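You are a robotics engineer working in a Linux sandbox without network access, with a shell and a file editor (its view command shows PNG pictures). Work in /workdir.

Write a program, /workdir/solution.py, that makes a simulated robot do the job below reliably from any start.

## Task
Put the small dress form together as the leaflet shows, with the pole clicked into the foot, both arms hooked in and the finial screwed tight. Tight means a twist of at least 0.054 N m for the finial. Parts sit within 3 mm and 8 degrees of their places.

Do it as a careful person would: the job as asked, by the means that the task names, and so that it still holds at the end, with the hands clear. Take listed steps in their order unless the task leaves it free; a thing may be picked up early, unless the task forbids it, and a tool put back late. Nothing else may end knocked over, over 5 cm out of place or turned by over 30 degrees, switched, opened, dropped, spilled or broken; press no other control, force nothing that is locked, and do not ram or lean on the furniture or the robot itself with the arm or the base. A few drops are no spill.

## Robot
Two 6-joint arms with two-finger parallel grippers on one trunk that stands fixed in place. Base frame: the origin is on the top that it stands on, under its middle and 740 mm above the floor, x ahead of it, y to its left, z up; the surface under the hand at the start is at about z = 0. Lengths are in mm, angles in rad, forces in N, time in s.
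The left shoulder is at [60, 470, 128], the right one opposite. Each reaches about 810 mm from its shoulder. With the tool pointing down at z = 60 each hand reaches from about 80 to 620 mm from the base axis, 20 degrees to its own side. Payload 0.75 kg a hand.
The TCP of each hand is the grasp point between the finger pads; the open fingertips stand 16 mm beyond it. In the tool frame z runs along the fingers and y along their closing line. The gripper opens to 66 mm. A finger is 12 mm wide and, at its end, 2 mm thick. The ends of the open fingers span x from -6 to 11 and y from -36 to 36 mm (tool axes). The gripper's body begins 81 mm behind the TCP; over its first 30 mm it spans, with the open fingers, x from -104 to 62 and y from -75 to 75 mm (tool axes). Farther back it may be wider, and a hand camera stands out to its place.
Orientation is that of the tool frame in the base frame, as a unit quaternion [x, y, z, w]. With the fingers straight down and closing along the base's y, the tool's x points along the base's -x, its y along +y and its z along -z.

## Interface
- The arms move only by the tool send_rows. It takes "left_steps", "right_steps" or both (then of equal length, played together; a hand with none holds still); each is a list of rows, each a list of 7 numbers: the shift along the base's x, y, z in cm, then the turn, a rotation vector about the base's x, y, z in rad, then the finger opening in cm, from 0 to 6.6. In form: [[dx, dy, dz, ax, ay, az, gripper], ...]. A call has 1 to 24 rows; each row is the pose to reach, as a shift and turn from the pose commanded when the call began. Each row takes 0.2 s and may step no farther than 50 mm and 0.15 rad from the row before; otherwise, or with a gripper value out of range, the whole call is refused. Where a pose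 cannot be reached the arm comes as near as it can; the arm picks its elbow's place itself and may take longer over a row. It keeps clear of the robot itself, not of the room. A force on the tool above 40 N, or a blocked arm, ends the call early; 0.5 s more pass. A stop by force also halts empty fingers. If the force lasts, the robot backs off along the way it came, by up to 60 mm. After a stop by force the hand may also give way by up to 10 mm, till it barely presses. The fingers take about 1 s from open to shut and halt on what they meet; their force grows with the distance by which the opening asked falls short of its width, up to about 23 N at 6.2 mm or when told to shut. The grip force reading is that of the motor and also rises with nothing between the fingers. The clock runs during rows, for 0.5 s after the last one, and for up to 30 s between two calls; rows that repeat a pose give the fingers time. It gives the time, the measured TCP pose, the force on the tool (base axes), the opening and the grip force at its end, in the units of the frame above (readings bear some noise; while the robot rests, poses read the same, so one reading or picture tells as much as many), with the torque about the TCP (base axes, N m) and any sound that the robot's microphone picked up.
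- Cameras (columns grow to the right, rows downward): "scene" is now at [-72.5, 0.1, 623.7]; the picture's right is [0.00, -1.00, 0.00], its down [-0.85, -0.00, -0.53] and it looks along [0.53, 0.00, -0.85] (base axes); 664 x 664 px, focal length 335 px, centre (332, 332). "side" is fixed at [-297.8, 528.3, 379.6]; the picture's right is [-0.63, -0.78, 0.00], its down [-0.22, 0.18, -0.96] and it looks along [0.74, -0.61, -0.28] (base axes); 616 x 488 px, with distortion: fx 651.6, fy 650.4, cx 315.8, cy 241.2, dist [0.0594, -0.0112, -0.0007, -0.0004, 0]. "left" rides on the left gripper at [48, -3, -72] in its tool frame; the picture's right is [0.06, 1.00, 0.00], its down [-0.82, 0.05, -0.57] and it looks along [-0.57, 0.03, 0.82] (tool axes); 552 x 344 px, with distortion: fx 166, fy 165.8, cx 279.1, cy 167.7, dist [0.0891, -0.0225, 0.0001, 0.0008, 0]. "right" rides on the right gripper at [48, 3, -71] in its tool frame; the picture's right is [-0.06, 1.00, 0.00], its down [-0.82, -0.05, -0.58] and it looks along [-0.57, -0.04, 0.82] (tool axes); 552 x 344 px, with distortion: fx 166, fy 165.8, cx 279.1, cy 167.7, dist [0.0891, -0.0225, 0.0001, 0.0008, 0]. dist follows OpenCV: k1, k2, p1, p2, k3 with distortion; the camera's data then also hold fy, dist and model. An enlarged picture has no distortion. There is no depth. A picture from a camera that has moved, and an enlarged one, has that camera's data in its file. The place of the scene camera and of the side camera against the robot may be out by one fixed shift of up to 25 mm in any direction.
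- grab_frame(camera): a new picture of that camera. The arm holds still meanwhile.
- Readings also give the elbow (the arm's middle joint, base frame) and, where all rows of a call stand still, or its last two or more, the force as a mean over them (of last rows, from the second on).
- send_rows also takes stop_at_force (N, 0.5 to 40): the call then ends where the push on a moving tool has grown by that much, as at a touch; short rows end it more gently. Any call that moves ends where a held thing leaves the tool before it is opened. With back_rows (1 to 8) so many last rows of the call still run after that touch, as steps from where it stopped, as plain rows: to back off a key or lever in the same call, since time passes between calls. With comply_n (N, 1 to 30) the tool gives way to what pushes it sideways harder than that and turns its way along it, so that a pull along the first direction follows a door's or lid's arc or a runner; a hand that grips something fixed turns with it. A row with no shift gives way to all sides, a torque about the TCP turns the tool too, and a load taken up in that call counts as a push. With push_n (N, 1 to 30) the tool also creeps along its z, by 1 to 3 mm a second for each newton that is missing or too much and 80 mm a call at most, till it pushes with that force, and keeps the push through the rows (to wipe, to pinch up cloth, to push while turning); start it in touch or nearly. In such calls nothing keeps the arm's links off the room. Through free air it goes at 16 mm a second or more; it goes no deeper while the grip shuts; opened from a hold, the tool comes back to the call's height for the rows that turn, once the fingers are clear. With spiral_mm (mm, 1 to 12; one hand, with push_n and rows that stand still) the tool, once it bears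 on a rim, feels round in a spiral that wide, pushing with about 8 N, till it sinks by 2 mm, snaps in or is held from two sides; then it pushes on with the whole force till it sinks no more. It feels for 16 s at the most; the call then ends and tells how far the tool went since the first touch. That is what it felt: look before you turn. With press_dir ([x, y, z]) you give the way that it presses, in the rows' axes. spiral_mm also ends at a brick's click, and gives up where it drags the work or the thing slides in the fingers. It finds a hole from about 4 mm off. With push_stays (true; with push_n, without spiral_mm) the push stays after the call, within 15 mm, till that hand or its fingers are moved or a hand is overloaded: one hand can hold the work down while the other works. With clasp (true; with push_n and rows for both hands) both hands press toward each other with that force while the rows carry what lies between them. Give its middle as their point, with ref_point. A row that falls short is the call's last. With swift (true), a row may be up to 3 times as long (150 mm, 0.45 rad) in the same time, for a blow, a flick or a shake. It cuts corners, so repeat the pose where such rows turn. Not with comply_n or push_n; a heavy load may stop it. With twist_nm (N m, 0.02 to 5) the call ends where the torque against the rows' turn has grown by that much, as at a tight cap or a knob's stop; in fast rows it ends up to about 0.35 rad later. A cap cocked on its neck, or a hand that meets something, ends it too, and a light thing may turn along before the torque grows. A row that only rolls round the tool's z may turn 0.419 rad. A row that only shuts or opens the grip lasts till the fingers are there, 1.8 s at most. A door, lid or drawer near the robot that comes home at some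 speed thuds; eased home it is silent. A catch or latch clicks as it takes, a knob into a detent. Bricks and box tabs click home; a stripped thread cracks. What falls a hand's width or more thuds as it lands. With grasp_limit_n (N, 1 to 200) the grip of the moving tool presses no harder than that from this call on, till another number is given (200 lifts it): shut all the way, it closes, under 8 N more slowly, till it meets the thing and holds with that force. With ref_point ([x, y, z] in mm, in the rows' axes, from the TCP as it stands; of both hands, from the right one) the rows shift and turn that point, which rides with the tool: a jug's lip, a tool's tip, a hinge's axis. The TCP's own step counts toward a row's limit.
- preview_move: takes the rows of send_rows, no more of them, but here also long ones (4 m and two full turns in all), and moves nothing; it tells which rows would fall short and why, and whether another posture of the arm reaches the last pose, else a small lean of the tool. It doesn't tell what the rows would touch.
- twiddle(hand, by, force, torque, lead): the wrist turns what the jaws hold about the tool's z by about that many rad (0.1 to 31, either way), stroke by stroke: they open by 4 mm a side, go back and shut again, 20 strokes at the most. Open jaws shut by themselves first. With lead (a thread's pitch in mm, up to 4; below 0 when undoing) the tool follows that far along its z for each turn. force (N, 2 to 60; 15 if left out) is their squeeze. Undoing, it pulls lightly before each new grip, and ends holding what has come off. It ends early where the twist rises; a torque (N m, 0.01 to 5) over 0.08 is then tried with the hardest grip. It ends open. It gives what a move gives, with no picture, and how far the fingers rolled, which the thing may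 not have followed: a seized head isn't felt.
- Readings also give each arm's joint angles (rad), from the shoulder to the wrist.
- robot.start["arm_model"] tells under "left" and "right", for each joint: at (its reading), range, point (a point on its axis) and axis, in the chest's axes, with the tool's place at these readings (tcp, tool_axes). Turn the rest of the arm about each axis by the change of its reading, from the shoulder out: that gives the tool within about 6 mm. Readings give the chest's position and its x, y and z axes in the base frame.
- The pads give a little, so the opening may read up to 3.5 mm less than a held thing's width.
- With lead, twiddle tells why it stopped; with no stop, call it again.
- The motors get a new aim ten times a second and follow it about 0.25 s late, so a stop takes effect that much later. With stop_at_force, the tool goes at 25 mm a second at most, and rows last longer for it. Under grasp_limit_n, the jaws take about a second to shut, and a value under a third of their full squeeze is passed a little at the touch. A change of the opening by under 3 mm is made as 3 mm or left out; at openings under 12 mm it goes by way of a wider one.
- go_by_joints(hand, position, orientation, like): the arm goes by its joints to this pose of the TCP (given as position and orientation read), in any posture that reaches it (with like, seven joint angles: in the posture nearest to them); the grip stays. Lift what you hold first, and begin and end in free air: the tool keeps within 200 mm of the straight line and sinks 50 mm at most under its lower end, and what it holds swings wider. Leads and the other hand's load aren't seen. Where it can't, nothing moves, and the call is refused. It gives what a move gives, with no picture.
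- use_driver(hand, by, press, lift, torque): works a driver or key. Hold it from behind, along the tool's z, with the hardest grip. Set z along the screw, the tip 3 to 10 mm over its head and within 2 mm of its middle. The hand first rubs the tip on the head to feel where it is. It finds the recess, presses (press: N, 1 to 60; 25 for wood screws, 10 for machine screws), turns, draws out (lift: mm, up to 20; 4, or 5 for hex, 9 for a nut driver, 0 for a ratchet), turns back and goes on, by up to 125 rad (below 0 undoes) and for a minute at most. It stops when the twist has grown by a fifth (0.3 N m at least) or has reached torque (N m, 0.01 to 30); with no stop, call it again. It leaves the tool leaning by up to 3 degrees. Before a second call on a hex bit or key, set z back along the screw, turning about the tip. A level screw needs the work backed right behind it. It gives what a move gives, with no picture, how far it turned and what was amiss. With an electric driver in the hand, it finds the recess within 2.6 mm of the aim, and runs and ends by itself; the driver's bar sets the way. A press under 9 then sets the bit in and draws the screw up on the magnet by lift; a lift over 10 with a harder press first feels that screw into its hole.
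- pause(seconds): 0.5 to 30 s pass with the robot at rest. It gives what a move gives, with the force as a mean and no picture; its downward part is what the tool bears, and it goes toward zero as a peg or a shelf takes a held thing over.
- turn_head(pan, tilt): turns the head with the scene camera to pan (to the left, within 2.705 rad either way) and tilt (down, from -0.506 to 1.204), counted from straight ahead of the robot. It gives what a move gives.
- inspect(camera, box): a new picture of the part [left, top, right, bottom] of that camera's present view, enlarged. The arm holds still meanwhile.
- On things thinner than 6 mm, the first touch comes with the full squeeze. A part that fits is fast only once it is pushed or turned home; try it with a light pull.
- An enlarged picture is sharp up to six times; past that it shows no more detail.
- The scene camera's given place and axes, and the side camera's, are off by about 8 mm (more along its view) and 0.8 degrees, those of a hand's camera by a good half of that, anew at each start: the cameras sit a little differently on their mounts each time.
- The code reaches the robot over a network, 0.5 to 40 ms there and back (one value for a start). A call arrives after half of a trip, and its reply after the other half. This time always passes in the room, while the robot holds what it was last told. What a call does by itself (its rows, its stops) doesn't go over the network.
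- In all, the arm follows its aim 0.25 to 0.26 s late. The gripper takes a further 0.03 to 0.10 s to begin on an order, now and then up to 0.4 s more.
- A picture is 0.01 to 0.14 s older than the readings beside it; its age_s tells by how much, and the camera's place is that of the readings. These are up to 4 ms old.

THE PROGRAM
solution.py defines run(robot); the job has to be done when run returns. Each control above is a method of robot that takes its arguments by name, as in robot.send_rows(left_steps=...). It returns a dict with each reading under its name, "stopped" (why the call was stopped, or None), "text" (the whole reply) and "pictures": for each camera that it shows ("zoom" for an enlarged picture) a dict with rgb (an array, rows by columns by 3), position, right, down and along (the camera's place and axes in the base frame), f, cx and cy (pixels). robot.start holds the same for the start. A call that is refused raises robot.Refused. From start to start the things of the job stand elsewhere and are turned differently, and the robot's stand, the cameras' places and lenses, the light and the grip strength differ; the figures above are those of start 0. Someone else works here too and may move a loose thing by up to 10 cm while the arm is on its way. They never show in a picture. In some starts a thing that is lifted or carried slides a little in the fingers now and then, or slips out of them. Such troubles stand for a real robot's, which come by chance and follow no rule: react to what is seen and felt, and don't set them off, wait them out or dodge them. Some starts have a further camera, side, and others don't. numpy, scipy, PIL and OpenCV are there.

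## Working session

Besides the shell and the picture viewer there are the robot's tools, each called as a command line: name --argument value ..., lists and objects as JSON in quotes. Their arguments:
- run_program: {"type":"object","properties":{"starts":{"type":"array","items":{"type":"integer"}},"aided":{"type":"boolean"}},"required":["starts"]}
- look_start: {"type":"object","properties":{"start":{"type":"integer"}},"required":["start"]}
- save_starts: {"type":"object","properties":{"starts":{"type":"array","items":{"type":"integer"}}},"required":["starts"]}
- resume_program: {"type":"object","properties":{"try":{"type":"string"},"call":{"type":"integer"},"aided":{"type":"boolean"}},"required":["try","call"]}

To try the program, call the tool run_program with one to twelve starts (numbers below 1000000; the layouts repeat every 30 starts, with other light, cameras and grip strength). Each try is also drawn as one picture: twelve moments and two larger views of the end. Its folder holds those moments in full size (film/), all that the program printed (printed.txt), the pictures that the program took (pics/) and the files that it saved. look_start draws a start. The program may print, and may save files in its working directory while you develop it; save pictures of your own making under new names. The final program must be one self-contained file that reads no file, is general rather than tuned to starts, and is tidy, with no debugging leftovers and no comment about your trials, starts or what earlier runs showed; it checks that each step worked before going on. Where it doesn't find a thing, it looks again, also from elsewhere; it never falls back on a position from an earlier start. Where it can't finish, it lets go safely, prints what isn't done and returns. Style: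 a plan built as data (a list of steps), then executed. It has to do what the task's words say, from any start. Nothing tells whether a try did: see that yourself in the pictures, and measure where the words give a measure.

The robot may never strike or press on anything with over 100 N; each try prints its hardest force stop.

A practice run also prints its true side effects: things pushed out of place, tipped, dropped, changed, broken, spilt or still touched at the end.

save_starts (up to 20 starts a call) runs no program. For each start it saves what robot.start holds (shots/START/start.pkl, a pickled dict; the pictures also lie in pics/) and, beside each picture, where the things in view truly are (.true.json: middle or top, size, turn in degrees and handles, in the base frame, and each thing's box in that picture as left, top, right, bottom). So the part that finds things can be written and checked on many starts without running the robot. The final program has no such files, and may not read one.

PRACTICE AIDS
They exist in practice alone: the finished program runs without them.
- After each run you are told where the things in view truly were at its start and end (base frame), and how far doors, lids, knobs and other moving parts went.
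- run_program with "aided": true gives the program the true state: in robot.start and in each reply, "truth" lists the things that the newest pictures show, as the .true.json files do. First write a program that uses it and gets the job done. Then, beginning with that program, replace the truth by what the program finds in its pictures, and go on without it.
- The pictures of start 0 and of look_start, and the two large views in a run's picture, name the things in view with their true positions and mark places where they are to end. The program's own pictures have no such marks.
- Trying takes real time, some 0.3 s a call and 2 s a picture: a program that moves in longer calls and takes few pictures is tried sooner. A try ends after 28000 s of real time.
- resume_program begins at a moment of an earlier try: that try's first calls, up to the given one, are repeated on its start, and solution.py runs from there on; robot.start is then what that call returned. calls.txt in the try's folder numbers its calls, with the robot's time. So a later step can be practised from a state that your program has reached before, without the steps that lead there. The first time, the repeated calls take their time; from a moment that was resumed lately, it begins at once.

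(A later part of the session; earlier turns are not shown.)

```bash
cd /workdir; ls; ls src; wc -l src/*; cat src/a_base.py src/b_view.py
```

```text
__pycache__
build.py
dev.py
devc.py
ed.py
exp1.py
exp10.py
exp11.py
exp12.py
exp13.py
exp2.py
exp3.py
exp4.py
exp5.py
exp6.py
exp7.py
exp8.py
exp9.py
final.py
full.py
grid.pkl
kin.py
lg.sh
lib.py
m1.png
m2.png
mont.py
ov.sh
pics
plot.py
rec.py
runs
shots
solution.py
src
src_ctx4
src_ctx7a
start0
t1.py
t10.py
t11.py
t12.py
t13.py
t14.py
t15.py
t16.py
t17.py
t2.py
t3.py
t4.py
t5.py
t6.py
t7.py
t8.py
t9.py
t_find.py
t_grid.py
t_hand.py
t_kin.py
t_multi.py
t_orbit.py
t_plan.py
t_route.py
t_shape.py
t_slip.py
t_spots.py
t_views.py
truth.py
views0.pkl
a_base.py
b_view.py
c_grid.py
d_shape.py
e_parts.py
f_arm.py
g_space.py
h_rig.py
i_find.py
j_bench.py
k_plan.py
l_work.py
m_build.py
n_run.py
   100 src/a_base.py
    87 src/b_view.py
   140 src/c_grid.py
   242 src/d_shape.py
   127 src/e_parts.py
   161 src/f_arm.py
   127 src/g_space.py
   183 src/h_rig.py
   136 src/i_find.py
   173 src/j_bench.py
   209 src/k_plan.py
   292 src/l_work.py
   230 src/m_build.py
    51 src/n_run.py
  2258 total
"""Puts the small dress form together: pole, stem, four body blocks, two arms, neck, plate, finial.

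The arms are soft and read their own place badly, so everything is measured by sight. The grid on the
project board is the common frame ("world") of all cameras; known shapes are fitted to picture edges.
Lengths are in mm, angles in rad. A pose is a 4 x 4 matrix.
"""
import copy
from itertools import product

import cv2
import numpy as np
from scipy.ndimage import gaussian_filter1d
from scipy.spatial import ConvexHull
from scipy.spatial.transform import Rotation

DEG = np.pi / 180
EX, EY, EZ = np.eye(3)
BOARD_TOP = 9.0


class Trouble(Exception):
    """A step that did not work."""


# ---------------------------------------------------------------- geometry

def rot(vector):
    return cv2.Rodrigues(np.asarray(vector, float))[0]


def rotvec(matrix):
    return Rotation.from_matrix(matrix[:3, :3]).as_rotvec()


def pose(position=(0, 0, 0), rotation=None):
    out = np.eye(4)
    out[:3, 3] = position
    if rotation is not None:
        out[:3, :3] = rotation
    return out


def inv(p):
    return pose(-p[:3, :3].T @ p[:3, 3], p[:3, :3].T)


def apply(p, points):
    return np.asarray(points, float) @ p[:3, :3].T + p[:3, 3]


def nudge(p, step):
    """The pose shifted by step[:3] and turned about its own origin by step[3:], in outer axes."""
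    return pose(p[:3, 3] + step[:3], rot(step[3:]) @ p[:3, :3])


def gap(a, b):
    """The step that nudges pose b to pose a."""
    return np.r_[a[:3, 3] - b[:3, 3], rotvec(a[:3, :3] @ b[:3, :3].T)]


def shifted(p, shift):
    return pose(p[:3, 3] + shift, p[:3, :3])


def upright(position, yaw):
    return pose(position, rot(EZ * yaw))


def aimed(position, azimuth, lean, roll=0.0):
    """Tool pose whose fingers lean from straight down toward an azimuth; at roll 0 its camera is beneath."""
    return pose(position, rot(EZ * azimuth) @ rot(EY * (np.pi - lean)) @ rot(EZ * roll))


def backed(tool, distance):
    return shifted(tool, -distance * tool[:3, 2])


def yaw_of(p):
    return np.arctan2(p[1, 0] - p[0, 1], p[0, 0] + p[1, 1])


def lean_of(p):
    return np.arccos(np.clip(p[2, 2], -1, 1))


def wrap(angle, period=2 * np.pi):
    return (angle + period / 2) % period - period / 2


def norm(v):
    return np.linalg.norm(v, axis=-1)


def unit(v):
    return v / np.maximum(norm(v), 1e-12)[..., None]


def spread(shift, turn):
    """Standard deviations of a pose: mm and degrees, each one number or three."""
    return np.r_[np.ones(3) * shift, np.ones(3) * turn * DEG]
# ---------------------------------------------------------------- pictures

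class View:
    """A picture without distortion and the pose of its camera (right, down, along) in the world."""

    def __init__(self, picture, camera):
        self.rgb = np.asarray(picture["rgb"], np.float32)
        self.f = float(picture["f"])
        self.centre = np.array([picture["cx"], picture["cy"]], float) - 0.5
        if "dist" in picture:
            lens = [np.array([[self.f, 0, self.centre[0]], [0, fy, self.centre[1]], [0, 0, 1]])
                    for fy in (picture["fy"], self.f)]
            self.rgb = cv2.undistort(self.rgb, lens[0], np.array(picture["dist"], float), None, lens[1])
        self.size = np.array(self.rgb.shape[1::-1])
        self.camera = camera
        self.log = np.log(cv2.GaussianBlur(self.rgb, (0, 0), 0.6) + 12)

    def project(self, points):
        local = apply(inv(self.camera), points)
        return self.f * local[..., :2] / np.maximum(local[..., 2:], 1e-3) + self.centre

    def rays(self, pixels):
        xy = (np.asarray(pixels, float) - self.centre) / self.f
        return np.concatenate([xy, np.ones_like(xy[..., :1])], -1) @ self.camera[:3, :3].T

    def on_level(self, pixels, z):
        rays, eye = self.rays(pixels), self.camera[:3, 3]
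        return eye + rays * ((z - eye[2]) / np.minimum(rays[..., 2:], -1e-6))

    def inside(self, pixels, margin=2):
        return np.all((pixels >= margin) & (pixels < self.size - 1 - margin), axis=-1)

    def sees(self, points, margin=2):
        return self.inside(self.project(points), margin) & (self.depth(points) > 10)

    def depth(self, points):
        return (points - self.camera[:3, 3]) @ self.camera[:3, 2]

    def frame(self, points, tangents):
        """Pixels of points on an edge, and the unit tangents and normals of the edge in the picture."""
        pixels = self.project(points)
        along = unit(self.project(points + 0.05 * tangents) - pixels)
        return pixels, along, np.stack([along[:, 1], -along[:, 0]], -1)

    def slopes(self, points, normals):
        """How far pixels move along their normals for each mm that their points move in the world."""
        local = apply(inv(self.camera), points)
        z = local[:, 2:]
        rows = np.c_[normals, -np.sum(normals * local[:, :2], 1, keepdims=True) / z] * self.f / z
        return rows @ self.camera[:3, :3].T


def sample(image, pixels):
    if not len(pixels):
        return np.zeros(pixels.shape[:-1] + image.shape[2:], np.float32)
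    flat = np.clip(pixels, -1e4, 1e4).reshape(len(pixels), -1, 2).astype(np.float32)
    out = cv2.remap(image, flat[..., 0], flat[..., 1], cv2.INTER_LINEAR, borderMode=cv2.BORDER_REPLICATE)
    return out.reshape(pixels.shape[:-1] + image.shape[2:])


def strips(image, pixels, along, normals, offsets, half_length):
    """Profiles of an image across an edge, each a mean over a short piece of it."""
    lengths = np.linspace(-1, 1, 7)[None, :] * np.reshape(half_length, (-1, 1))
    grid = (pixels[:, None, None] + offsets[None, :, None, None] * normals[:, None, None]
            + lengths[:, None, :, None] * along[:, None, None])
    return sample(image, grid).mean(2)


def peaks(profiles, offsets, preference):
    """Offset and height of the best local maximum in each profile."""
    middle = profiles[:, 1:-1]
    is_peak = (middle >= profiles[:, :-2]) & (middle > profiles[:, 2:])
    at = np.argmax(np.where(is_peak, middle * preference[..., 1:-1], -1e9), 1) + 1
    row = np.arange(len(at))
    a, b, c = profiles[row, at - 1], profiles[row, at], profiles[row, at + 1]
    fine = np.clip(0.5 * (a - c) / np.minimum(a - 2 * b + c, -1e-9), -1, 1)
    return offsets[at] + fine * (offsets[1] - offsets[0]), np.where(is_peak[row, at - 1], b, 0)


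def solve_step(rows, misses, sigma, offset, information):
    """One robust least-squares step with a prior; gives the step and the information gained."""
    step = np.zeros(rows.shape[1])
    for scale in (6, 3, 1.5, 1.5):
        weights = 1 / (1 + ((misses - rows @ step) / (scale * sigma)) ** 2) ** 2 / sigma ** 2
        gained = rows.T @ (rows * weights[:, None])
        step = np.linalg.solve(gained + information, rows.T @ (weights * misses) - information @ offset)
    return step, gained
```

```bash
cd /workdir; cat src/e_parts.py src/f_arm.py src/g_space.py
```

```text
# ---------------------------------------------------------------- the parts of the kit

HOLE = 9.6
POLE_LENGTH, STUD_LENGTH, SOCKET_TOP, SOCKET_FLOOR = 228.0, 11.0, 45.0, 15.4
ARM_HOLE, PEG_LENGTH, LIMB_OFFSET = 31.0, 16.0, 24.5
HOLDER = pose((105, 135, BOARD_TOP))
TINTS = {"cream": (0.5, -0.09, 0.05), "wood": (-0.4, 0.22, 0.22), "brass": (-0.25, 0.12, 0.61),
         "black": (-0.42, -0.11, -0.1), "board": (0, 0, 0)}
FLIPPED, ON_SIDE = pose(rotation=rot(EX * np.pi)), pose(rotation=rot(EX * np.pi / 2))
PADS = ((3.5, 4), (3.5, 9), (6, 13), (0.5, 13))
STUD_HOLD = [((POLE_LENGTH + 2) * EZ, way, 6.0, 0) for way in (EX, EY)], PADS[1:2]


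def grips_at(contacts, pads):
    """Tool poses, widths and costs of the grips from all round that close on contacts (point, line, width, cost)."""
    grips = []
    for point, closing, width, cost in contacts:
        across = unit(np.cross(closing, EZ if abs(closing[2]) < 0.9 else EX))
        for angle, side in product(np.arange(0, 360, 5) * DEG, (closing, -closing)):
            along = rot(closing * angle) @ np.cross(closing, across)
            frame = pose(point, np.c_[np.cross(side, along), side, along])
            grips += [(frame @ pose((-x, 0, -z)), width, cost + 0.4 * rank) for rank, (x, z) in enumerate(pads)]
    return map(np.array, zip(*grips))


class Part:
    """A part of the kit: its shape, its colour, the turns that leave it alike, and where it is now."""

    def __init__(self, name, shape, tint, fold, contacts, rests=(np.eye(4), FLIPPED, ON_SIDE), usual=1, pads=PADS):
        self.name, self.shape, self.tint, self.fold = name, shape, tint, fold
        self.contacts, self.pads, self.rests, self.usual = contacts, pads, rests, usual
        self.skin = np.vstack([hull.skin(6) for hull in shape.hulls])
        self.middle = (self.skin.min(0) + self.skin.max(0)) / 2
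        self.lift, self.slides = (90.0, np.arange(-96, 25, 6)) if name == "pole" else (45.0, np.arange(-12, 7, 6))
        self.place, self.fitted, self.tried = None, False, []

    def hulls(self, place=None):
        return [hull.at(self.place if place is None else place) for hull in self.shape.hulls]

    def centre(self):
        return apply(self.place, self.middle)

    def doubt(self, shift, turn):
        """How far a fit may move the part. An upright pole shows too little of its turn to go by."""
        blind = self.name == "pole" and (self.place is None or lean_of(self.place) < 0.5)
        return spread(shift, turn * np.array([1, 1, 0.02 if blind else 1]))

    def turns(self):
        return [upright((0, 0, 0), 2 * np.pi * k / self.fold) for k in range(self.fold)]


def round_rings(*profile):
    return [(z, radius, radius) for z, radius in profile]


def bearing(degrees):
    return rot(EZ * degrees * DEG) @ EX


def block(name, tint, rings, heights, band=None, holes=(), pads=PADS):
    """A part with a square hole that slides down the pole; its long axis is x."""
    shape = Shape().loft(rings).hole(0, rings[-1][0], HOLE).hole(0, 0, HOLE, -1)
    for x in holes:
        shape.hole(x, rings[-1][0], 6.6)
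    if band:
        shape.band(rings, *band)
    z, a, b = np.array(rings, float).T
    if 0 < a.max() - b.max() < 3:
        shape.seams(rings)
    ways = (90,) if a.max() > 30 else (90, 0) if a.max() > b.max() else range(0, 180, 30)
    contacts = [(EZ * h, bearing(way), 2 * (a if way == 0 else b).max(), 0.3 * rank)
                for rank, h in enumerate(heights) for way in ways]
    part = Part(name, shape, tint, 2 if a.max() > b.max() else 4, contacts, pads=pads)
    part.height = z[-1]
    return part


def foot():
    disc = round_rings((0, 65.2), (9, 66), (10.8, 65.1), (12, 40))
    shape = Shape().loft(disc, 96, rims=(0.5, 0)).loft([(12, 14, 14), (SOCKET_TOP, 14, 14)], 4, rims=(0, 1))
    return Part("foot", shape.hole(0, SOCKET_TOP, HOLE), "black", 4, [], rests=(np.eye(4),))


def pole():
    top = POLE_LENGTH - STUD_LENGTH
    shape = Shape().loft([(0, 4.5, 4.5), (top - 1.6, 4.5, 4.5), (top, 3.2, 3.2)], 4)
    shape.loft([(top, 2.8, 2.8), (POLE_LENGTH - 1.6, 2.8, 2.8), (POLE_LENGTH, 1.9, 1.9)], 12, rims=(0, 0.5))
    contacts = [(EZ * h, way, 9.0, (h - 65) / 30) for h in (65, 100, 130, 165, 195) for way in (EX, EY)]
    return Part("pole", shape, None, 4, contacts, rests=(ON_SIDE,), pads=PADS[:3])


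def padded_arm():
    """Its origin is where the peg leaves the bracket; the limb hangs down at -x."""
    limb = round_rings((-103, 4), (-98.6, 6.9), (-29, 9.3), (2.6, 9.55), (7.5, 5.3))
    bracket = round_rings((0, 0.3), (1, 2.5), (3.5, 3.5), (4.1, 3.5), (6.6, 2.5), (7.6, 0.3))
    beside = pose(-EX * LIMB_OFFSET)
    shape = Shape().loft(limb, 24, beside, rims=(0.5, None)).band(limb, -90, -86, 24, beside)
    shape.loft(bracket, 16, pose(-10.4 * EX), rims=(None, None), flats=(15.9, 6.1))
    shape.loft(round_rings((-PEG_LENGTH, 1.8), (1 - PEG_LENGTH, 3), (0, 3)), 4, rims=(None, 0))
    contacts = [(np.array([-LIMB_OFFSET, 0, z]), bearing(way), width, cost + 0.3 * (way % 90 > 0))
                for z, width, cost in ((-8, 19, 0), (-35, 18, 0), (-60, 16, 0.3), (-82, 15, 0.6))
                for way in (0, 20, 90, 160)]
    contacts.append((np.array([-12.0, 0, 3.5]), EX, 43.0, 0.5))
    return Part("padded arm", shape, "cream", 1, contacts, rests=(ON_SIDE, inv(ON_SIDE)), usual=2,
                pads=(*PADS[:2], (3.5, 12)))


def finial():
    rings = round_rings((0, 11), (5, 13.4), (15, 13.5), (22.1, 9), (25, 3.4))
    contacts = [(EZ * 12, bearing(way), 27.0, 0) for way in range(0, 180, 30)]
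    return Part("finial", Shape().loft(rings, 32, rims=(0.5, None)), "wood", 12, contacts, pads=PADS[1:])


def kit():
    return {
        "foot": foot(), "pole": pole(), "first arm": padded_arm(), "second arm": padded_arm(), "finial": finial(),
        "stem": block("wooden stem", "wood", [(0, 13, 13), (12, 16, 16), (30, 12, 12)], (13, 16)),
        "hip": block("hip block", "cream", [(0, 41, 28), (20, 42, 29), (38, 39, 27)], (20, 24), (18.7, 21)),
        "waist": block("waist block", "cream", [(0, 39, 27), (13.5, 35.5, 24.7), (27, 31, 22)], (15, 18),
                       (22.6, 24.9)),
        "chest": block("chest block", "cream", [(0, 31, 22), (23.7, 38.6, 28.3), (34, 40, 28)], (24, 27),
                       (25.8, 28.1)),
        "shoulder": block("shoulder block", "cream", [(0, 40, 28), (16, 44, 23), (27, 43, 16)], (15, 18),
                          holes=(ARM_HOLE, -ARM_HOLE)),
        "neck": block("neck block", "cream", [(0, 16.5, 15.5), (22, 12, 12)], (12, 15)),
        "plate": block("neck plate", "brass", [(0, 13.5, 13.5), (9, 13.5, 13.5)], (6.5, 7.5), pads=PADS[2:]),
    }
# ---------------------------------------------------------------- arm kinematics

JOINTS = [0, 1, 3, 4, 5, 6]
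OPEN = 66.0
DRAG = np.array([3, 14, 7.5, 4.5, 4.5, 3.5]) * 1e-3
DROOP = np.array([[0, 0, 0], [2.4, 4.2, 1.9], [2.0, 2.1, 0], [8.5, 0, 0], [3.0, 0, 0], [0, 0, 0]]) * 1e-3
ERROR_SPREAD = np.r_[np.array([2, 1.5, 1.5, 5, 4, 5]) * DEG, spread([40, 40, 2], [0.1, 0.1, 2]), spread(4, 0.5)]


def about(axis, angles):
    """Rotation matrices about y (1) or z (2) for an array of angles."""
    out = np.zeros(np.shape(angles) + (3, 3))
    i, j = (axis + 1) % 3, (axis + 2) % 3
    out[..., axis, axis] = 1
    out[..., i, i] = out[..., j, j] = np.cos(angles)
    out[..., j, i], out[..., i, j] = np.sin(angles), -np.sin(angles)
    return out


def read_camera(picture):
    u, _, vt = np.linalg.svd(np.array([picture["right"], picture["down"], picture["along"]], float).T)
    return pose(picture["position"], u @ vt)


class Arm:
    """One arm: its chain as the motors read it, and the errors that lie between that and the world.

    The errors are six joint offsets, the place of the base in the world and the seat of the hand camera.
    """

    def __init__(self, side, start):
        self.side, self.sign = side, 1 if side == "left" else -1
        model = start["arm_model"][side]
        self.signs = np.array([-self.sign, 1, 1, -self.sign, 1, -self.sign])
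        points, at = np.array(model["point"])[JOINTS], np.array(model["at"])[JOINTS]
        self.limits = np.sort(np.array(model["range"])[JOINTS] * self.signs[:, None], axis=1)
        self.shoulder = points[1] + start["chest position"]
        upper = points[2] - points[1]
        self.lengths = norm(np.array([upper, points[4] - points[2], model["tcp"] - points[4]]))
        outward = about(2, at[0] * self.signs[0]) @ EX
        self.crank = np.arctan2(upper @ outward, upper[2]) - at[1]
        self.errors, self.first_base, self.sightings = np.zeros(18), np.eye(4), []
        self.joints, self.load, self.held = at * self.signs, None, None
        self.update(start)
        self.seat = inv(self.read) @ read_camera(start["pictures"][side])
        self.aim, self.sag = self.read, np.zeros(6)
        self.grip = min(self.opening, OPEN)

    def update(self, reply):
        turn = Rotation.from_quat(reply[self.side + "_orientation"]).as_matrix()
        self.read = pose(reply[self.side + "_position"], turn)
        counts = np.array(reply[self.side + "_joint angles"])[JOINTS] * self.signs
        weights = np.array([30, 30, 30, 1200, 1200, 1200])
        rows = np.vstack([weights[:, None] * self.jacobian(counts), 1200 * np.eye(6)])
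        misses = np.r_[weights * gap(self.read, self.chain(counts)[0]), np.zeros(6)]
        self.joints = counts + np.linalg.lstsq(rows, misses, rcond=None)[0]
        self.opening = reply[self.side + "_gripper_width"]
        self.twist = reply[self.side + "_torque"][2]
        self.force = np.array(reply[self.side + "_contact_force"])  # DEV
        if self.load:
            self.load.place = self.tool() @ self.held

    def chain(self, u):
        """Tool pose, wrist and elbow in the base frame for joint angles (one set or many)."""
        u = np.asarray(u, float)
        waist = about(2, u[..., 0])
        elbow = self.shoulder + self.lengths[0] * (waist @ about(1, u[..., 1] + self.crank))[..., 2]
        forearm = waist @ about(1, u[..., 1] + u[..., 2])
        wrist = elbow + self.lengths[1] * forearm[..., 2]
        tool = np.zeros(u.shape[:-1] + (4, 4))
        tool[..., :3, :3] = forearm @ about(2, u[..., 3]) @ about(1, u[..., 4]) @ about(2, u[..., 5])
        tool[..., :3, 3], tool[..., 3, 3] = wrist + self.lengths[2] * tool[..., :3, 2], 1
        return tool, wrist, elbow

    def jacobian(self, u):
        tools = self.chain(u + 1e-5 * np.eye(7, 6))[0]
        return np.array([gap(tool, tools[6]) for tool in tools[:6]]).T / 1e-5

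    def unchain(self, tool):
        """Joint angles with the elbow up and the wrist bent forward; a pose out of reach is cut short."""
        upper, fore, hand = self.lengths
        x, y, z = np.moveaxis(tool[..., :3, 3] - hand * tool[..., :3, 2] - self.shoulder, -1, 0)
        bend = np.arccos(np.clip((x * x + y * y + z * z - upper ** 2 - fore ** 2) / (2 * upper * fore), -1, 1))
        lift = np.arctan2(np.hypot(x, y), z) - np.arctan2(fore * np.sin(bend), upper + fore * np.cos(bend))
        waist = np.arctan2(y, x)
        w = np.swapaxes(about(2, waist) @ about(1, lift + bend), -1, -2) @ tool[..., :3, :3]
        return np.stack([waist, lift - self.crank, bend + self.crank, np.arctan2(w[..., 1, 2], w[..., 0, 2]),
                         np.arccos(np.clip(w[..., 2, 2], -1, 1)), np.arctan2(w[..., 2, 1], -w[..., 2, 0])], -1)

    def nearest(self, tool, like):
        u = self.unchain(tool)
        if like[4] < 0:
            u[3:] = u[3] + np.pi, -u[4], u[5] + np.pi
        return like + wrap(u - like)

    def droop(self, u):
        """What has to be added to each joint's aim to make up for the weight of hand, wrist and elbow."""
        tool, wrist, elbow = self.chain(u + 1e-3 * np.eye(7, 6))
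        heights = np.c_[tool[:, 2, 2], wrist[:, 2] / 100, elbow[:, 2] / 100]
        return np.sum(DROOP * (heights[:6] - heights[6]), 1) / 1e-3

    def base(self, errors=None):
        return nudge(self.first_base, (self.errors if errors is None else errors)[6:12])

    def world(self, u):
        """True tool pose, wrist and elbow in the world for joint readings."""
        base = self.base()
        tool, wrist, elbow = self.chain(u + self.errors[:6])
        return base @ tool, apply(base, wrist), apply(base, elbow)

    def tool(self):
        return self.world(self.joints)[0]

    def readings_for(self, tool):
        """The joint readings at which the tool truly has this world pose (one or many)."""
        u = self.unchain(inv(self.base()) @ tool) - self.errors[:6]
        u[..., 3:] = wrap(u[..., 3:])
        return u

    def freedom(self, u):
        """How far (rad) joint readings lie from limits, full stretch and a straight wrist."""
        u = np.asarray(u)
        limits = np.minimum(u - self.limits[:, 0], self.limits[:, 1] - u).min(-1)
        return np.minimum(limits, np.minimum(u[..., 2] - self.crank - 0.25, u[..., 4] - 0.2))

    def mount(self, errors=None):
        return nudge(self.seat, (self.errors if errors is None else errors)[12:])

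    def camera(self, u, errors=None):
        errors = self.errors if errors is None else errors
        return self.base(errors) @ self.chain(u + errors[:6])[0] @ self.mount(errors)

    def learn(self, u, camera, information):
        """Takes in where the hand camera truly was at these joint readings, and fits the errors anew."""
        covariance = np.linalg.inv(information + np.diag(spread(50, 20) ** -2)) + np.diag(spread(0.5, 0.1) ** 2)
        self.sightings.append((u, camera, np.linalg.cholesky(np.linalg.inv(covariance)).T))

        def misses(errors):
            return np.array([whiten @ gap(seen, self.camera(at, errors)) for at, seen, whiten in self.sightings])

        for round_ in range(4):
            now = misses(self.errors)
            weights = 1 / np.sqrt(1 + (norm(now) / 5) ** 2) if round_ else np.ones(len(now))
            rows = [((now - misses(self.errors + 1e-4 * step)) * weights[:, None]).ravel() / 1e-4
                    for step in np.diag(ERROR_SPREAD)]
            rows = np.array(rows).T
            self.certainty = rows.T @ rows + np.eye(18)
            pull = rows.T @ (now * weights[:, None]).ravel() - self.errors / ERROR_SPREAD
            self.errors = self.errors + ERROR_SPREAD * np.linalg.solve(self.certainty, pull)
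        return norm(misses(self.errors))

    def doubt(self, u, part="camera"):
        """Standard deviations of the camera's or the tool's world pose at these joint readings."""
        def place(errors):
            camera = self.camera(u, errors)
            return camera if part == "camera" else camera @ inv(self.mount(errors))

        rows = np.array([gap(place(self.errors + 1e-3 * step), place(self.errors)) / 1e-3
                         for step in np.diag(ERROR_SPREAD)])
        certainty = self.certainty if self.sightings else np.eye(18)
        return np.sqrt(np.diag(rows.T @ np.linalg.solve(certainty, rows)))
# ---------------------------------------------------------------- room for the arms

def finger_hull(side):
    levels = ((17, -2.5, 9, 2.5), (-52, -14, 32, 24), (-80, -12, 28, 24))
    return Hull([(x, side * y, z) for z, back, front, thick in levels for x in (back, front) for y in (0, thick)])


FINGERS = [finger_hull(1), finger_hull(-1)]
PALM = [box((-33, 25), (-76, 76), (-105, -68)), box((25, 62), (-14, 14), (-95, -64)),
        box((-104, -33), (-22, 22), (-135, -93)), box((-35, 35), (-36, 36), (-215, -105))]
PALM_SKIN = np.vstack([hull.skin(14) for hull in PALM])
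FINGER_SKINS = [hull.skin(5) for hull in FINGERS]
FINGER_SKINS = [skin[(skin[:, 2] > -20) | (np.arange(len(skin)) % 4 == 0)] for skin in FINGER_SKINS]
LINK_RADIUS = 42.0


def hand_hulls(tool, opening):
    jaws = [hull.at(tool @ pose(EY * side * opening / 2)) for hull, side in zip(FINGERS, (1, -1))]
    return jaws + [hull.at(tool) for hull in PALM]


def hand_skin(opening):
    return np.vstack([skin + EY * side * opening / 2 for skin, side in zip(FINGER_SKINS, (1, -1))] + [PALM_SKIN])


def link_points(arm, joints):
    """Points along the upper arm and the forearm."""
    _, wrist, elbow = arm.world(joints)
    shoulder = apply(arm.base(), arm.shoulder)
    share = np.linspace(0, 1, 8)[:, None]
    return np.concatenate([elbow[..., None, :] + share[:4] * (shoulder - elbow)[..., None, :],
                           elbow[..., None, :] + share * (wrist - elbow)[..., None, :]], -2)


def arm_hulls(arm, joints, opening):
    tool, wrist, elbow = arm.world(joints)
    ends = ((apply(arm.base(), arm.shoulder), elbow), (elbow, wrist))
    cube = box(*[(-0.8 * LINK_RADIUS, 0.8 * LINK_RADIUS)] * 3).corners
    return hand_hulls(tool, opening) + [Hull(np.vstack([a + cube, b + cube])) for a, b in ends]


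class Space:
    """What one arm, with its fingers so far apart and a load (points in tool axes), has to keep clear of."""

    def __init__(self, arm, hulls, opening, load=None, floor=True):
        self.arm, self.hulls, self.floor = arm, hulls, floor
        self.skin = hand_skin(opening) if load is None else np.vstack([hand_skin(opening), load])
        self.padding = np.clip(-0.05 * self.skin[:, 2], 0, 5)

    def room(self, points, radii, enough):
        """Distance to the nearest obstacle for each set of balls, up to enough."""
        least, reach = np.full(len(points), float(enough)), enough + radii.max()
        if self.floor:
            least = np.minimum(least, (points[..., 2] - radii - BOARD_TOP * over_board(points, 3)).min(1))
        low, high = points.min(1) - reach, points.max(1) + reach
        for hull in self.hulls:
            sets = np.nonzero(np.all((low < hull.high) & (high > hull.low), 1))[0]
            if len(sets):
                near = np.all((points[sets] > hull.low - reach) & (points[sets] < hull.high + reach), 2)
                which, ball = np.nonzero(near)
                np.minimum.at(least, sets[which], hull.distance(points[sets][near]) - radii[ball])
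        return least

    def hand_room(self, tools, enough=30):
        tools = np.reshape(tools, (-1, 4, 4))
        return self.room(self.skin @ tools[:, :3, :3].transpose(0, 2, 1) + tools[:, None, :3, 3], self.padding, enough)

    def clearance(self, joints, enough=30):
        joints = np.reshape(joints, (-1, 6))
        points = link_points(self.arm, joints)
        links = self.room(points, np.full(points.shape[1], LINK_RADIUS), enough)
        return np.minimum(self.hand_room(self.arm.world(joints)[0], enough), links)

    def route(self, start, goal, margin):
        """Corners of a path in joint angles that keeps the margin, or as much of it as its ends have."""
        ends = self.clearance([start, goal], margin)
        random = np.random.default_rng(1)

        def free(a, b):
            path = between(a, b, 0.025)
            away = np.stack([travel(path, start), travel(path, goal)], 1)
            needed = np.minimum(margin, (ends - 1 + 25 * away).min(1))
            return all(np.all(self.clearance(path[k::6], margin) >= needed[k::6]) for k in (3, 0, 5, 2, 4, 1)
                       if k < len(path))

        trees, trail = [[(start, None)], [(goal, None)]], [start, goal] if free(start, goal) else None
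        for attempt in range(400):
            if trail:
                break
            grown, other = trees[attempt % 2], trees[1 - attempt % 2]
            target = start + random.uniform(-0.2, 1.2) * (goal - start) + random.normal(0, 0.15 + attempt / 300, 6)
            target[1] -= random.uniform(0, 0.4)
            node = min(grown, key=lambda n: travel(n[0], target))
            target = node[0] + (target - node[0]) * min(1, random.uniform(0.1, 0.8) / travel(node[0], target))
            if self.arm.freedom(target) < 0.03 or not free(node[0], target):
                continue
            grown.append((target, node))
            for node in sorted(other, key=lambda n: travel(n[0], target))[:2] + other[:1]:
                if not trail and free(target, node[0]):
                    trail = (branch(grown[-1])[::-1] + branch(node))[::1 if attempt % 2 == 0 else -1]
        if not trail:
            raise Trouble(f"no clear way for the {self.arm.side} arm")
        corners = [0]
        while corners[-1] < len(trail) - 1:
            at = corners[-1]
            corners.append(next(k for k in range(len(trail) - 1, at, -1) if k == at + 1 or free(trail[at], trail[k])))
        return [trail[k] for k in corners]


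def branch(node):
    return [node[0]] + (branch(node[1]) if node[1] else [])


def travel(a, b):
    """Distance between joint angles, the joints weighed by how far they move the hand."""
    return norm((np.asarray(a) - b) * (1, 1, 0.8, 0.4, 0.45, 0.25))


def between(a, b, step):
    return np.linspace(a, b, int(np.ceil(travel(a, b) / step)) + 2)


def straight(start, end, step=6.0, turn=0.03):
    """Poses on the straight way from one pose to another, without the first."""
    whole = gap(end, start)
    count = int(max(1, np.ceil(norm(whole[:3]) / step), np.ceil(norm(whole[3:]) / turn)))
    return [nudge(start, whole * k / count) for k in range(1, count + 1)]
```

```bash
cd /workdir; cat src/h_rig.py
```

```text
# ---------------------------------------------------------------- moving and looking

HAND_ZOOM = (0.25, 0.0, 0.75, 0.5)


class Rig:
    """The robot: moves that make up for the play of the joints, and pictures placed in the world."""

    def __init__(self, robot):
        self.robot = robot
        self.arms = [Arm(side, robot.start) for side in ("left", "right")]
        self.plain = {name: robot.start["pictures"][name] for name in ("scene", "left", "right")}
        self.scene_camera, self.heard = None, ""

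    def other(self, arm):
        return self.arms[1 - self.arms.index(arm)]

    def hear(self, reply):
        self.heard += str(reply.get("heard") or "")
        if reply.get("heard"): log("HEARD", reply["heard"])  # DEV
        return reply

    def note(self, reply):
        self.hear(reply)
        for arm in self.arms:
            arm.update(reply)

    def send(self, arm, aims, **options):
        """Plays tool poses (as the motors read them), one a row; tells why the robot stopped, if it did."""
        aims = [step for before, aim in zip([arm.aim] + aims, aims) for step in straight(before, aim, 45, 0.1)]
        for first in range(0, len(aims), 24):
            batch = aims[first:first + 24]
            rows = [[*(gap(aim, arm.aim) / (10, 10, 10, 1, 1, 1)).tolist(), float(arm.grip) / 10] for aim in batch]
            reply = self.robot.send_rows(**{arm.side + "_steps": rows}, **options)
            self.note(reply)
            arm.aim = batch[-1]
            if reply["stopped"]:
                log("STOPPED", arm.side, reply["stopped"], arm.force, reply.get("heard"))  # DEV
                self.anchor(arm)
                return reply["stopped"]
        return None

    def drive(self, arm, path, learn=True, **options):
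        """Follows joint readings, each joint led by the drag of its friction in the way that it goes."""
        aims, trailing = [], arm.joints
        for joints in path:
            trailing = np.clip(trailing, joints - 0.002, joints + 0.002)
            way = (joints - trailing) / 0.002
            aims.append(arm.chain(joints + arm.droop(joints) + arm.sag + way * DRAG)[0])
        stopped = self.send(arm, aims, **options)
        if learn and not stopped:
            arm.sag = np.clip(arm.sag + 0.4 * (np.abs(way) > 0.7) * (path[-1] - arm.joints), -0.015, 0.015)
        return stopped

    def follow(self, arm, corners, step=0.06):
        path = np.vstack([between(a, b, step)[1:] for a, b in zip(corners, corners[1:])])
        arm.sag = arm.sag * np.exp(-travel(corners[0], corners[-1]))
        ease = [path[-1] + share * (np.vstack([corners[0], path])[-2] - path[-1]) for share in (0.4, 0.1)]
        stopped = self.drive(arm, [*path[:-1], *ease, path[-1]])
        if stopped:
            raise Trouble(f"the {arm.side} arm was stopped on its way: {stopped}")

    def glide(self, arm, tool, step=6.0, **options):
        """Takes the tool straight to a world pose, so many mm a row."""
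        return self.drive(arm, [arm.readings_for(p) for p in straight(arm.tool(), tool, step)], **options)

    def settle(self, arm, tool, within=0.7, tries=5, point=(0, 0, 0), heed=(1, 1, 1)):
        """Works the tool to a nearby world pose; gives the mm that a point of it is still off, weighed by heed."""
        for attempt in range(tries + 1):
            miss = norm((apply(tool, point) - apply(arm.tool(), point)) * heed)
            if attempt == tries or (miss < within and norm(gap(tool, arm.tool())[3:]) < within * DEG):
                return miss
            self.drive(arm, [arm.readings_for(tool)])

    def anchor(self, arm):
        """Makes the present pose the commanded one, from which rows count."""
        aim = arm.chain(arm.joints + arm.droop(arm.joints))[0]
        turn = Rotation.from_matrix(aim[:3, :3]).as_quat()
        try:
            self.note(self.robot.go_by_joints(hand=arm.side, position=aim[:3, 3].tolist(), orientation=turn.tolist()))
        except self.robot.Refused:
            log("anchor refused")  # DEV
            aim = arm.read
        arm.aim, arm.sag = aim, np.zeros(6)

    def press(self, arm, force, **options):
        """Pushes straight down with a force, giving way to the sides; anchor has to follow."""
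        rows = [[0.0] * 6 + [float(arm.grip) / 10]] * 12
        reply = self.robot.send_rows(**{arm.side + "_steps": rows}, push_n=force, press_dir=[0, 0, -1], **options)
        self.note(reply)
        log("press", force, options, reply["stopped"], reply.get("heard"), arm.force, arm.tool()[:3, 3])  # DEV
        return reply["stopped"]

    def jaws(self, arm, opening, **options):
        arm.grip = float(np.clip(opening, 0, OPEN))
        self.send(arm, [arm.aim] * 2, **options)
        return arm.opening

    def picture(self, camera, part=None):
        """A new picture; part is the box to enlarge, in shares of the width and height."""
        if part is None:
            self.plain[camera] = self.hear(self.robot.grab_frame(camera=camera))["pictures"][camera]
            return self.plain[camera]
        height, width = self.plain[camera]["rgb"].shape[:2]
        corners = np.multiply(part, (width, height, width, height))
        return self.hear(self.robot.inspect(camera=camera, box=corners.tolist()))["pictures"]["zoom"]

    def part_round(self, name, camera, points, least):
        """The box of a camera's picture that holds the points and is no smaller than least."""
        plain = self.plain[name]
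        local = apply(inv(camera), points)
        pixels = plain["f"] * local[:, :2] / np.maximum(local[:, 2:], 20) + (plain["cx"], plain["cy"])
        shares = np.clip(pixels / plain["rgb"].shape[1::-1], 0, 1)
        half = max(least, np.ptp(shares, axis=0).max()) / 2
        middle = np.clip((shares.min(0) + shares.max(0)) / 2, half, 1 - half)
        return np.r_[middle - half, middle + half]

    def scene_view(self, points=None):
        part = None if points is None else self.part_round("scene", self.scene_camera, points, 1 / 6)
        return View(self.picture("scene", part), self.scene_camera)

    def hand_view(self, arm, points=None):
        camera = arm.camera(arm.joints)
        part = HAND_ZOOM if points is None else self.part_round(arm.side, camera, points, 0.3)
        return View(self.picture(arm.side, part), camera)

    def find_board(self):
        """The scene camera's pose over the board."""
        given = read_camera(self.picture("scene"))
        whole = View(self.plain["scene"], given)
        rough = shifted(given, board_shift(whole, np.arange(-500, 201, 10.0)))
        patches = [[(x, y, BOARD_TOP) for x in (-170, 150) for y in ys] for ys in ((-340, -40), (40, 340), (-300, 300))]
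        views = [View(self.picture("scene", self.part_round("scene", rough, patch, 0)), rough) for patch in patches]
        found = []
        for view in views:
            view.camera = rough
            whole.camera = seek_grid(view, line_image(view)[0], 3 * DEG)
            if whole.camera is not None:
                guess = shifted(whole.camera, board_shift(whole, GRID_STEP * np.arange(-1, 2)))
                found.append(track_grid(views, guess, spread(10, 1)))
        if not found or max(f[2] for f in found) < 200:
            raise Trouble("the grid of the board is not to be seen")
        return max(found, key=lambda f: f[2])[0]

    def place_robot(self):
        """Finds roughly where the robot stands in the world."""
        self.scene_camera = self.find_board()
        for arm in self.arms:
            arm.first_base = pose((self.scene_camera[:3, 3] - self.plain["scene"]["position"]) * (1, 1, 0))

    def follow_board(self):
        """Takes in a shift of the board against the robot; tells whether there was one."""
        change = self.find_board() @ inv(self.scene_camera)
        change = upright((*change[:2, 3], 0), yaw_of(change))
        log("board", gap(change, np.eye(4)) / spread(1, 1))  # DEV
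        if norm(change[:3, 3]) + 200 * abs(yaw_of(change)) < 1.5:
            return False
        self.scene_camera = change @ self.scene_camera
        for arm in self.arms:
            arm.first_base = change @ arm.first_base
            arm.sightings = [(joints, change @ camera, whiten) for joints, camera, whiten in arm.sightings]
        return True

    def sight_grid(self, arm, landmarks, view=None):
        """Finds the hand camera's pose from the grid and lets the arm learn its errors from it."""
        view = view or self.hand_view(arm)
        joints, expected = arm.joints, arm.camera(arm.joints)
        doubt = arm.doubt(joints) + spread(0.7, 0.15)
        guess, views = expected, [view]
        if doubt[:3].max() > 2.5 or doubt[3:].max() > 0.6 * DEG:
            guess = seek_grid(view, line_image(view)[0], min(3 * doubt[3:].max(), 10 * DEG) + DEG)
            if guess is None:
                return False
            views.append(View(self.picture(arm.side), guess))
            hand = hand_hulls(guess @ inv(arm.mount()), arm.opening)
            reach = np.ceil(3 * doubt[:2].max() / 10)
            guess = shifted(guess, outline_shift(views[1], landmarks, hand, 10 * np.arange(-min(reach, 7), min(reach, 7) + 1)))
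        camera, information, count, share = track_grid(views, guess, 2 * doubt, (6, 4, 3, 2, 1.5))
        believed = count > 60 and share > 0.5 and np.all(np.abs(gap(camera, expected)) < 4.5 * doubt)
        if believed:
            arm.learn(joints, camera, information)
        view.camera = arm.camera(joints)
        return believed
```

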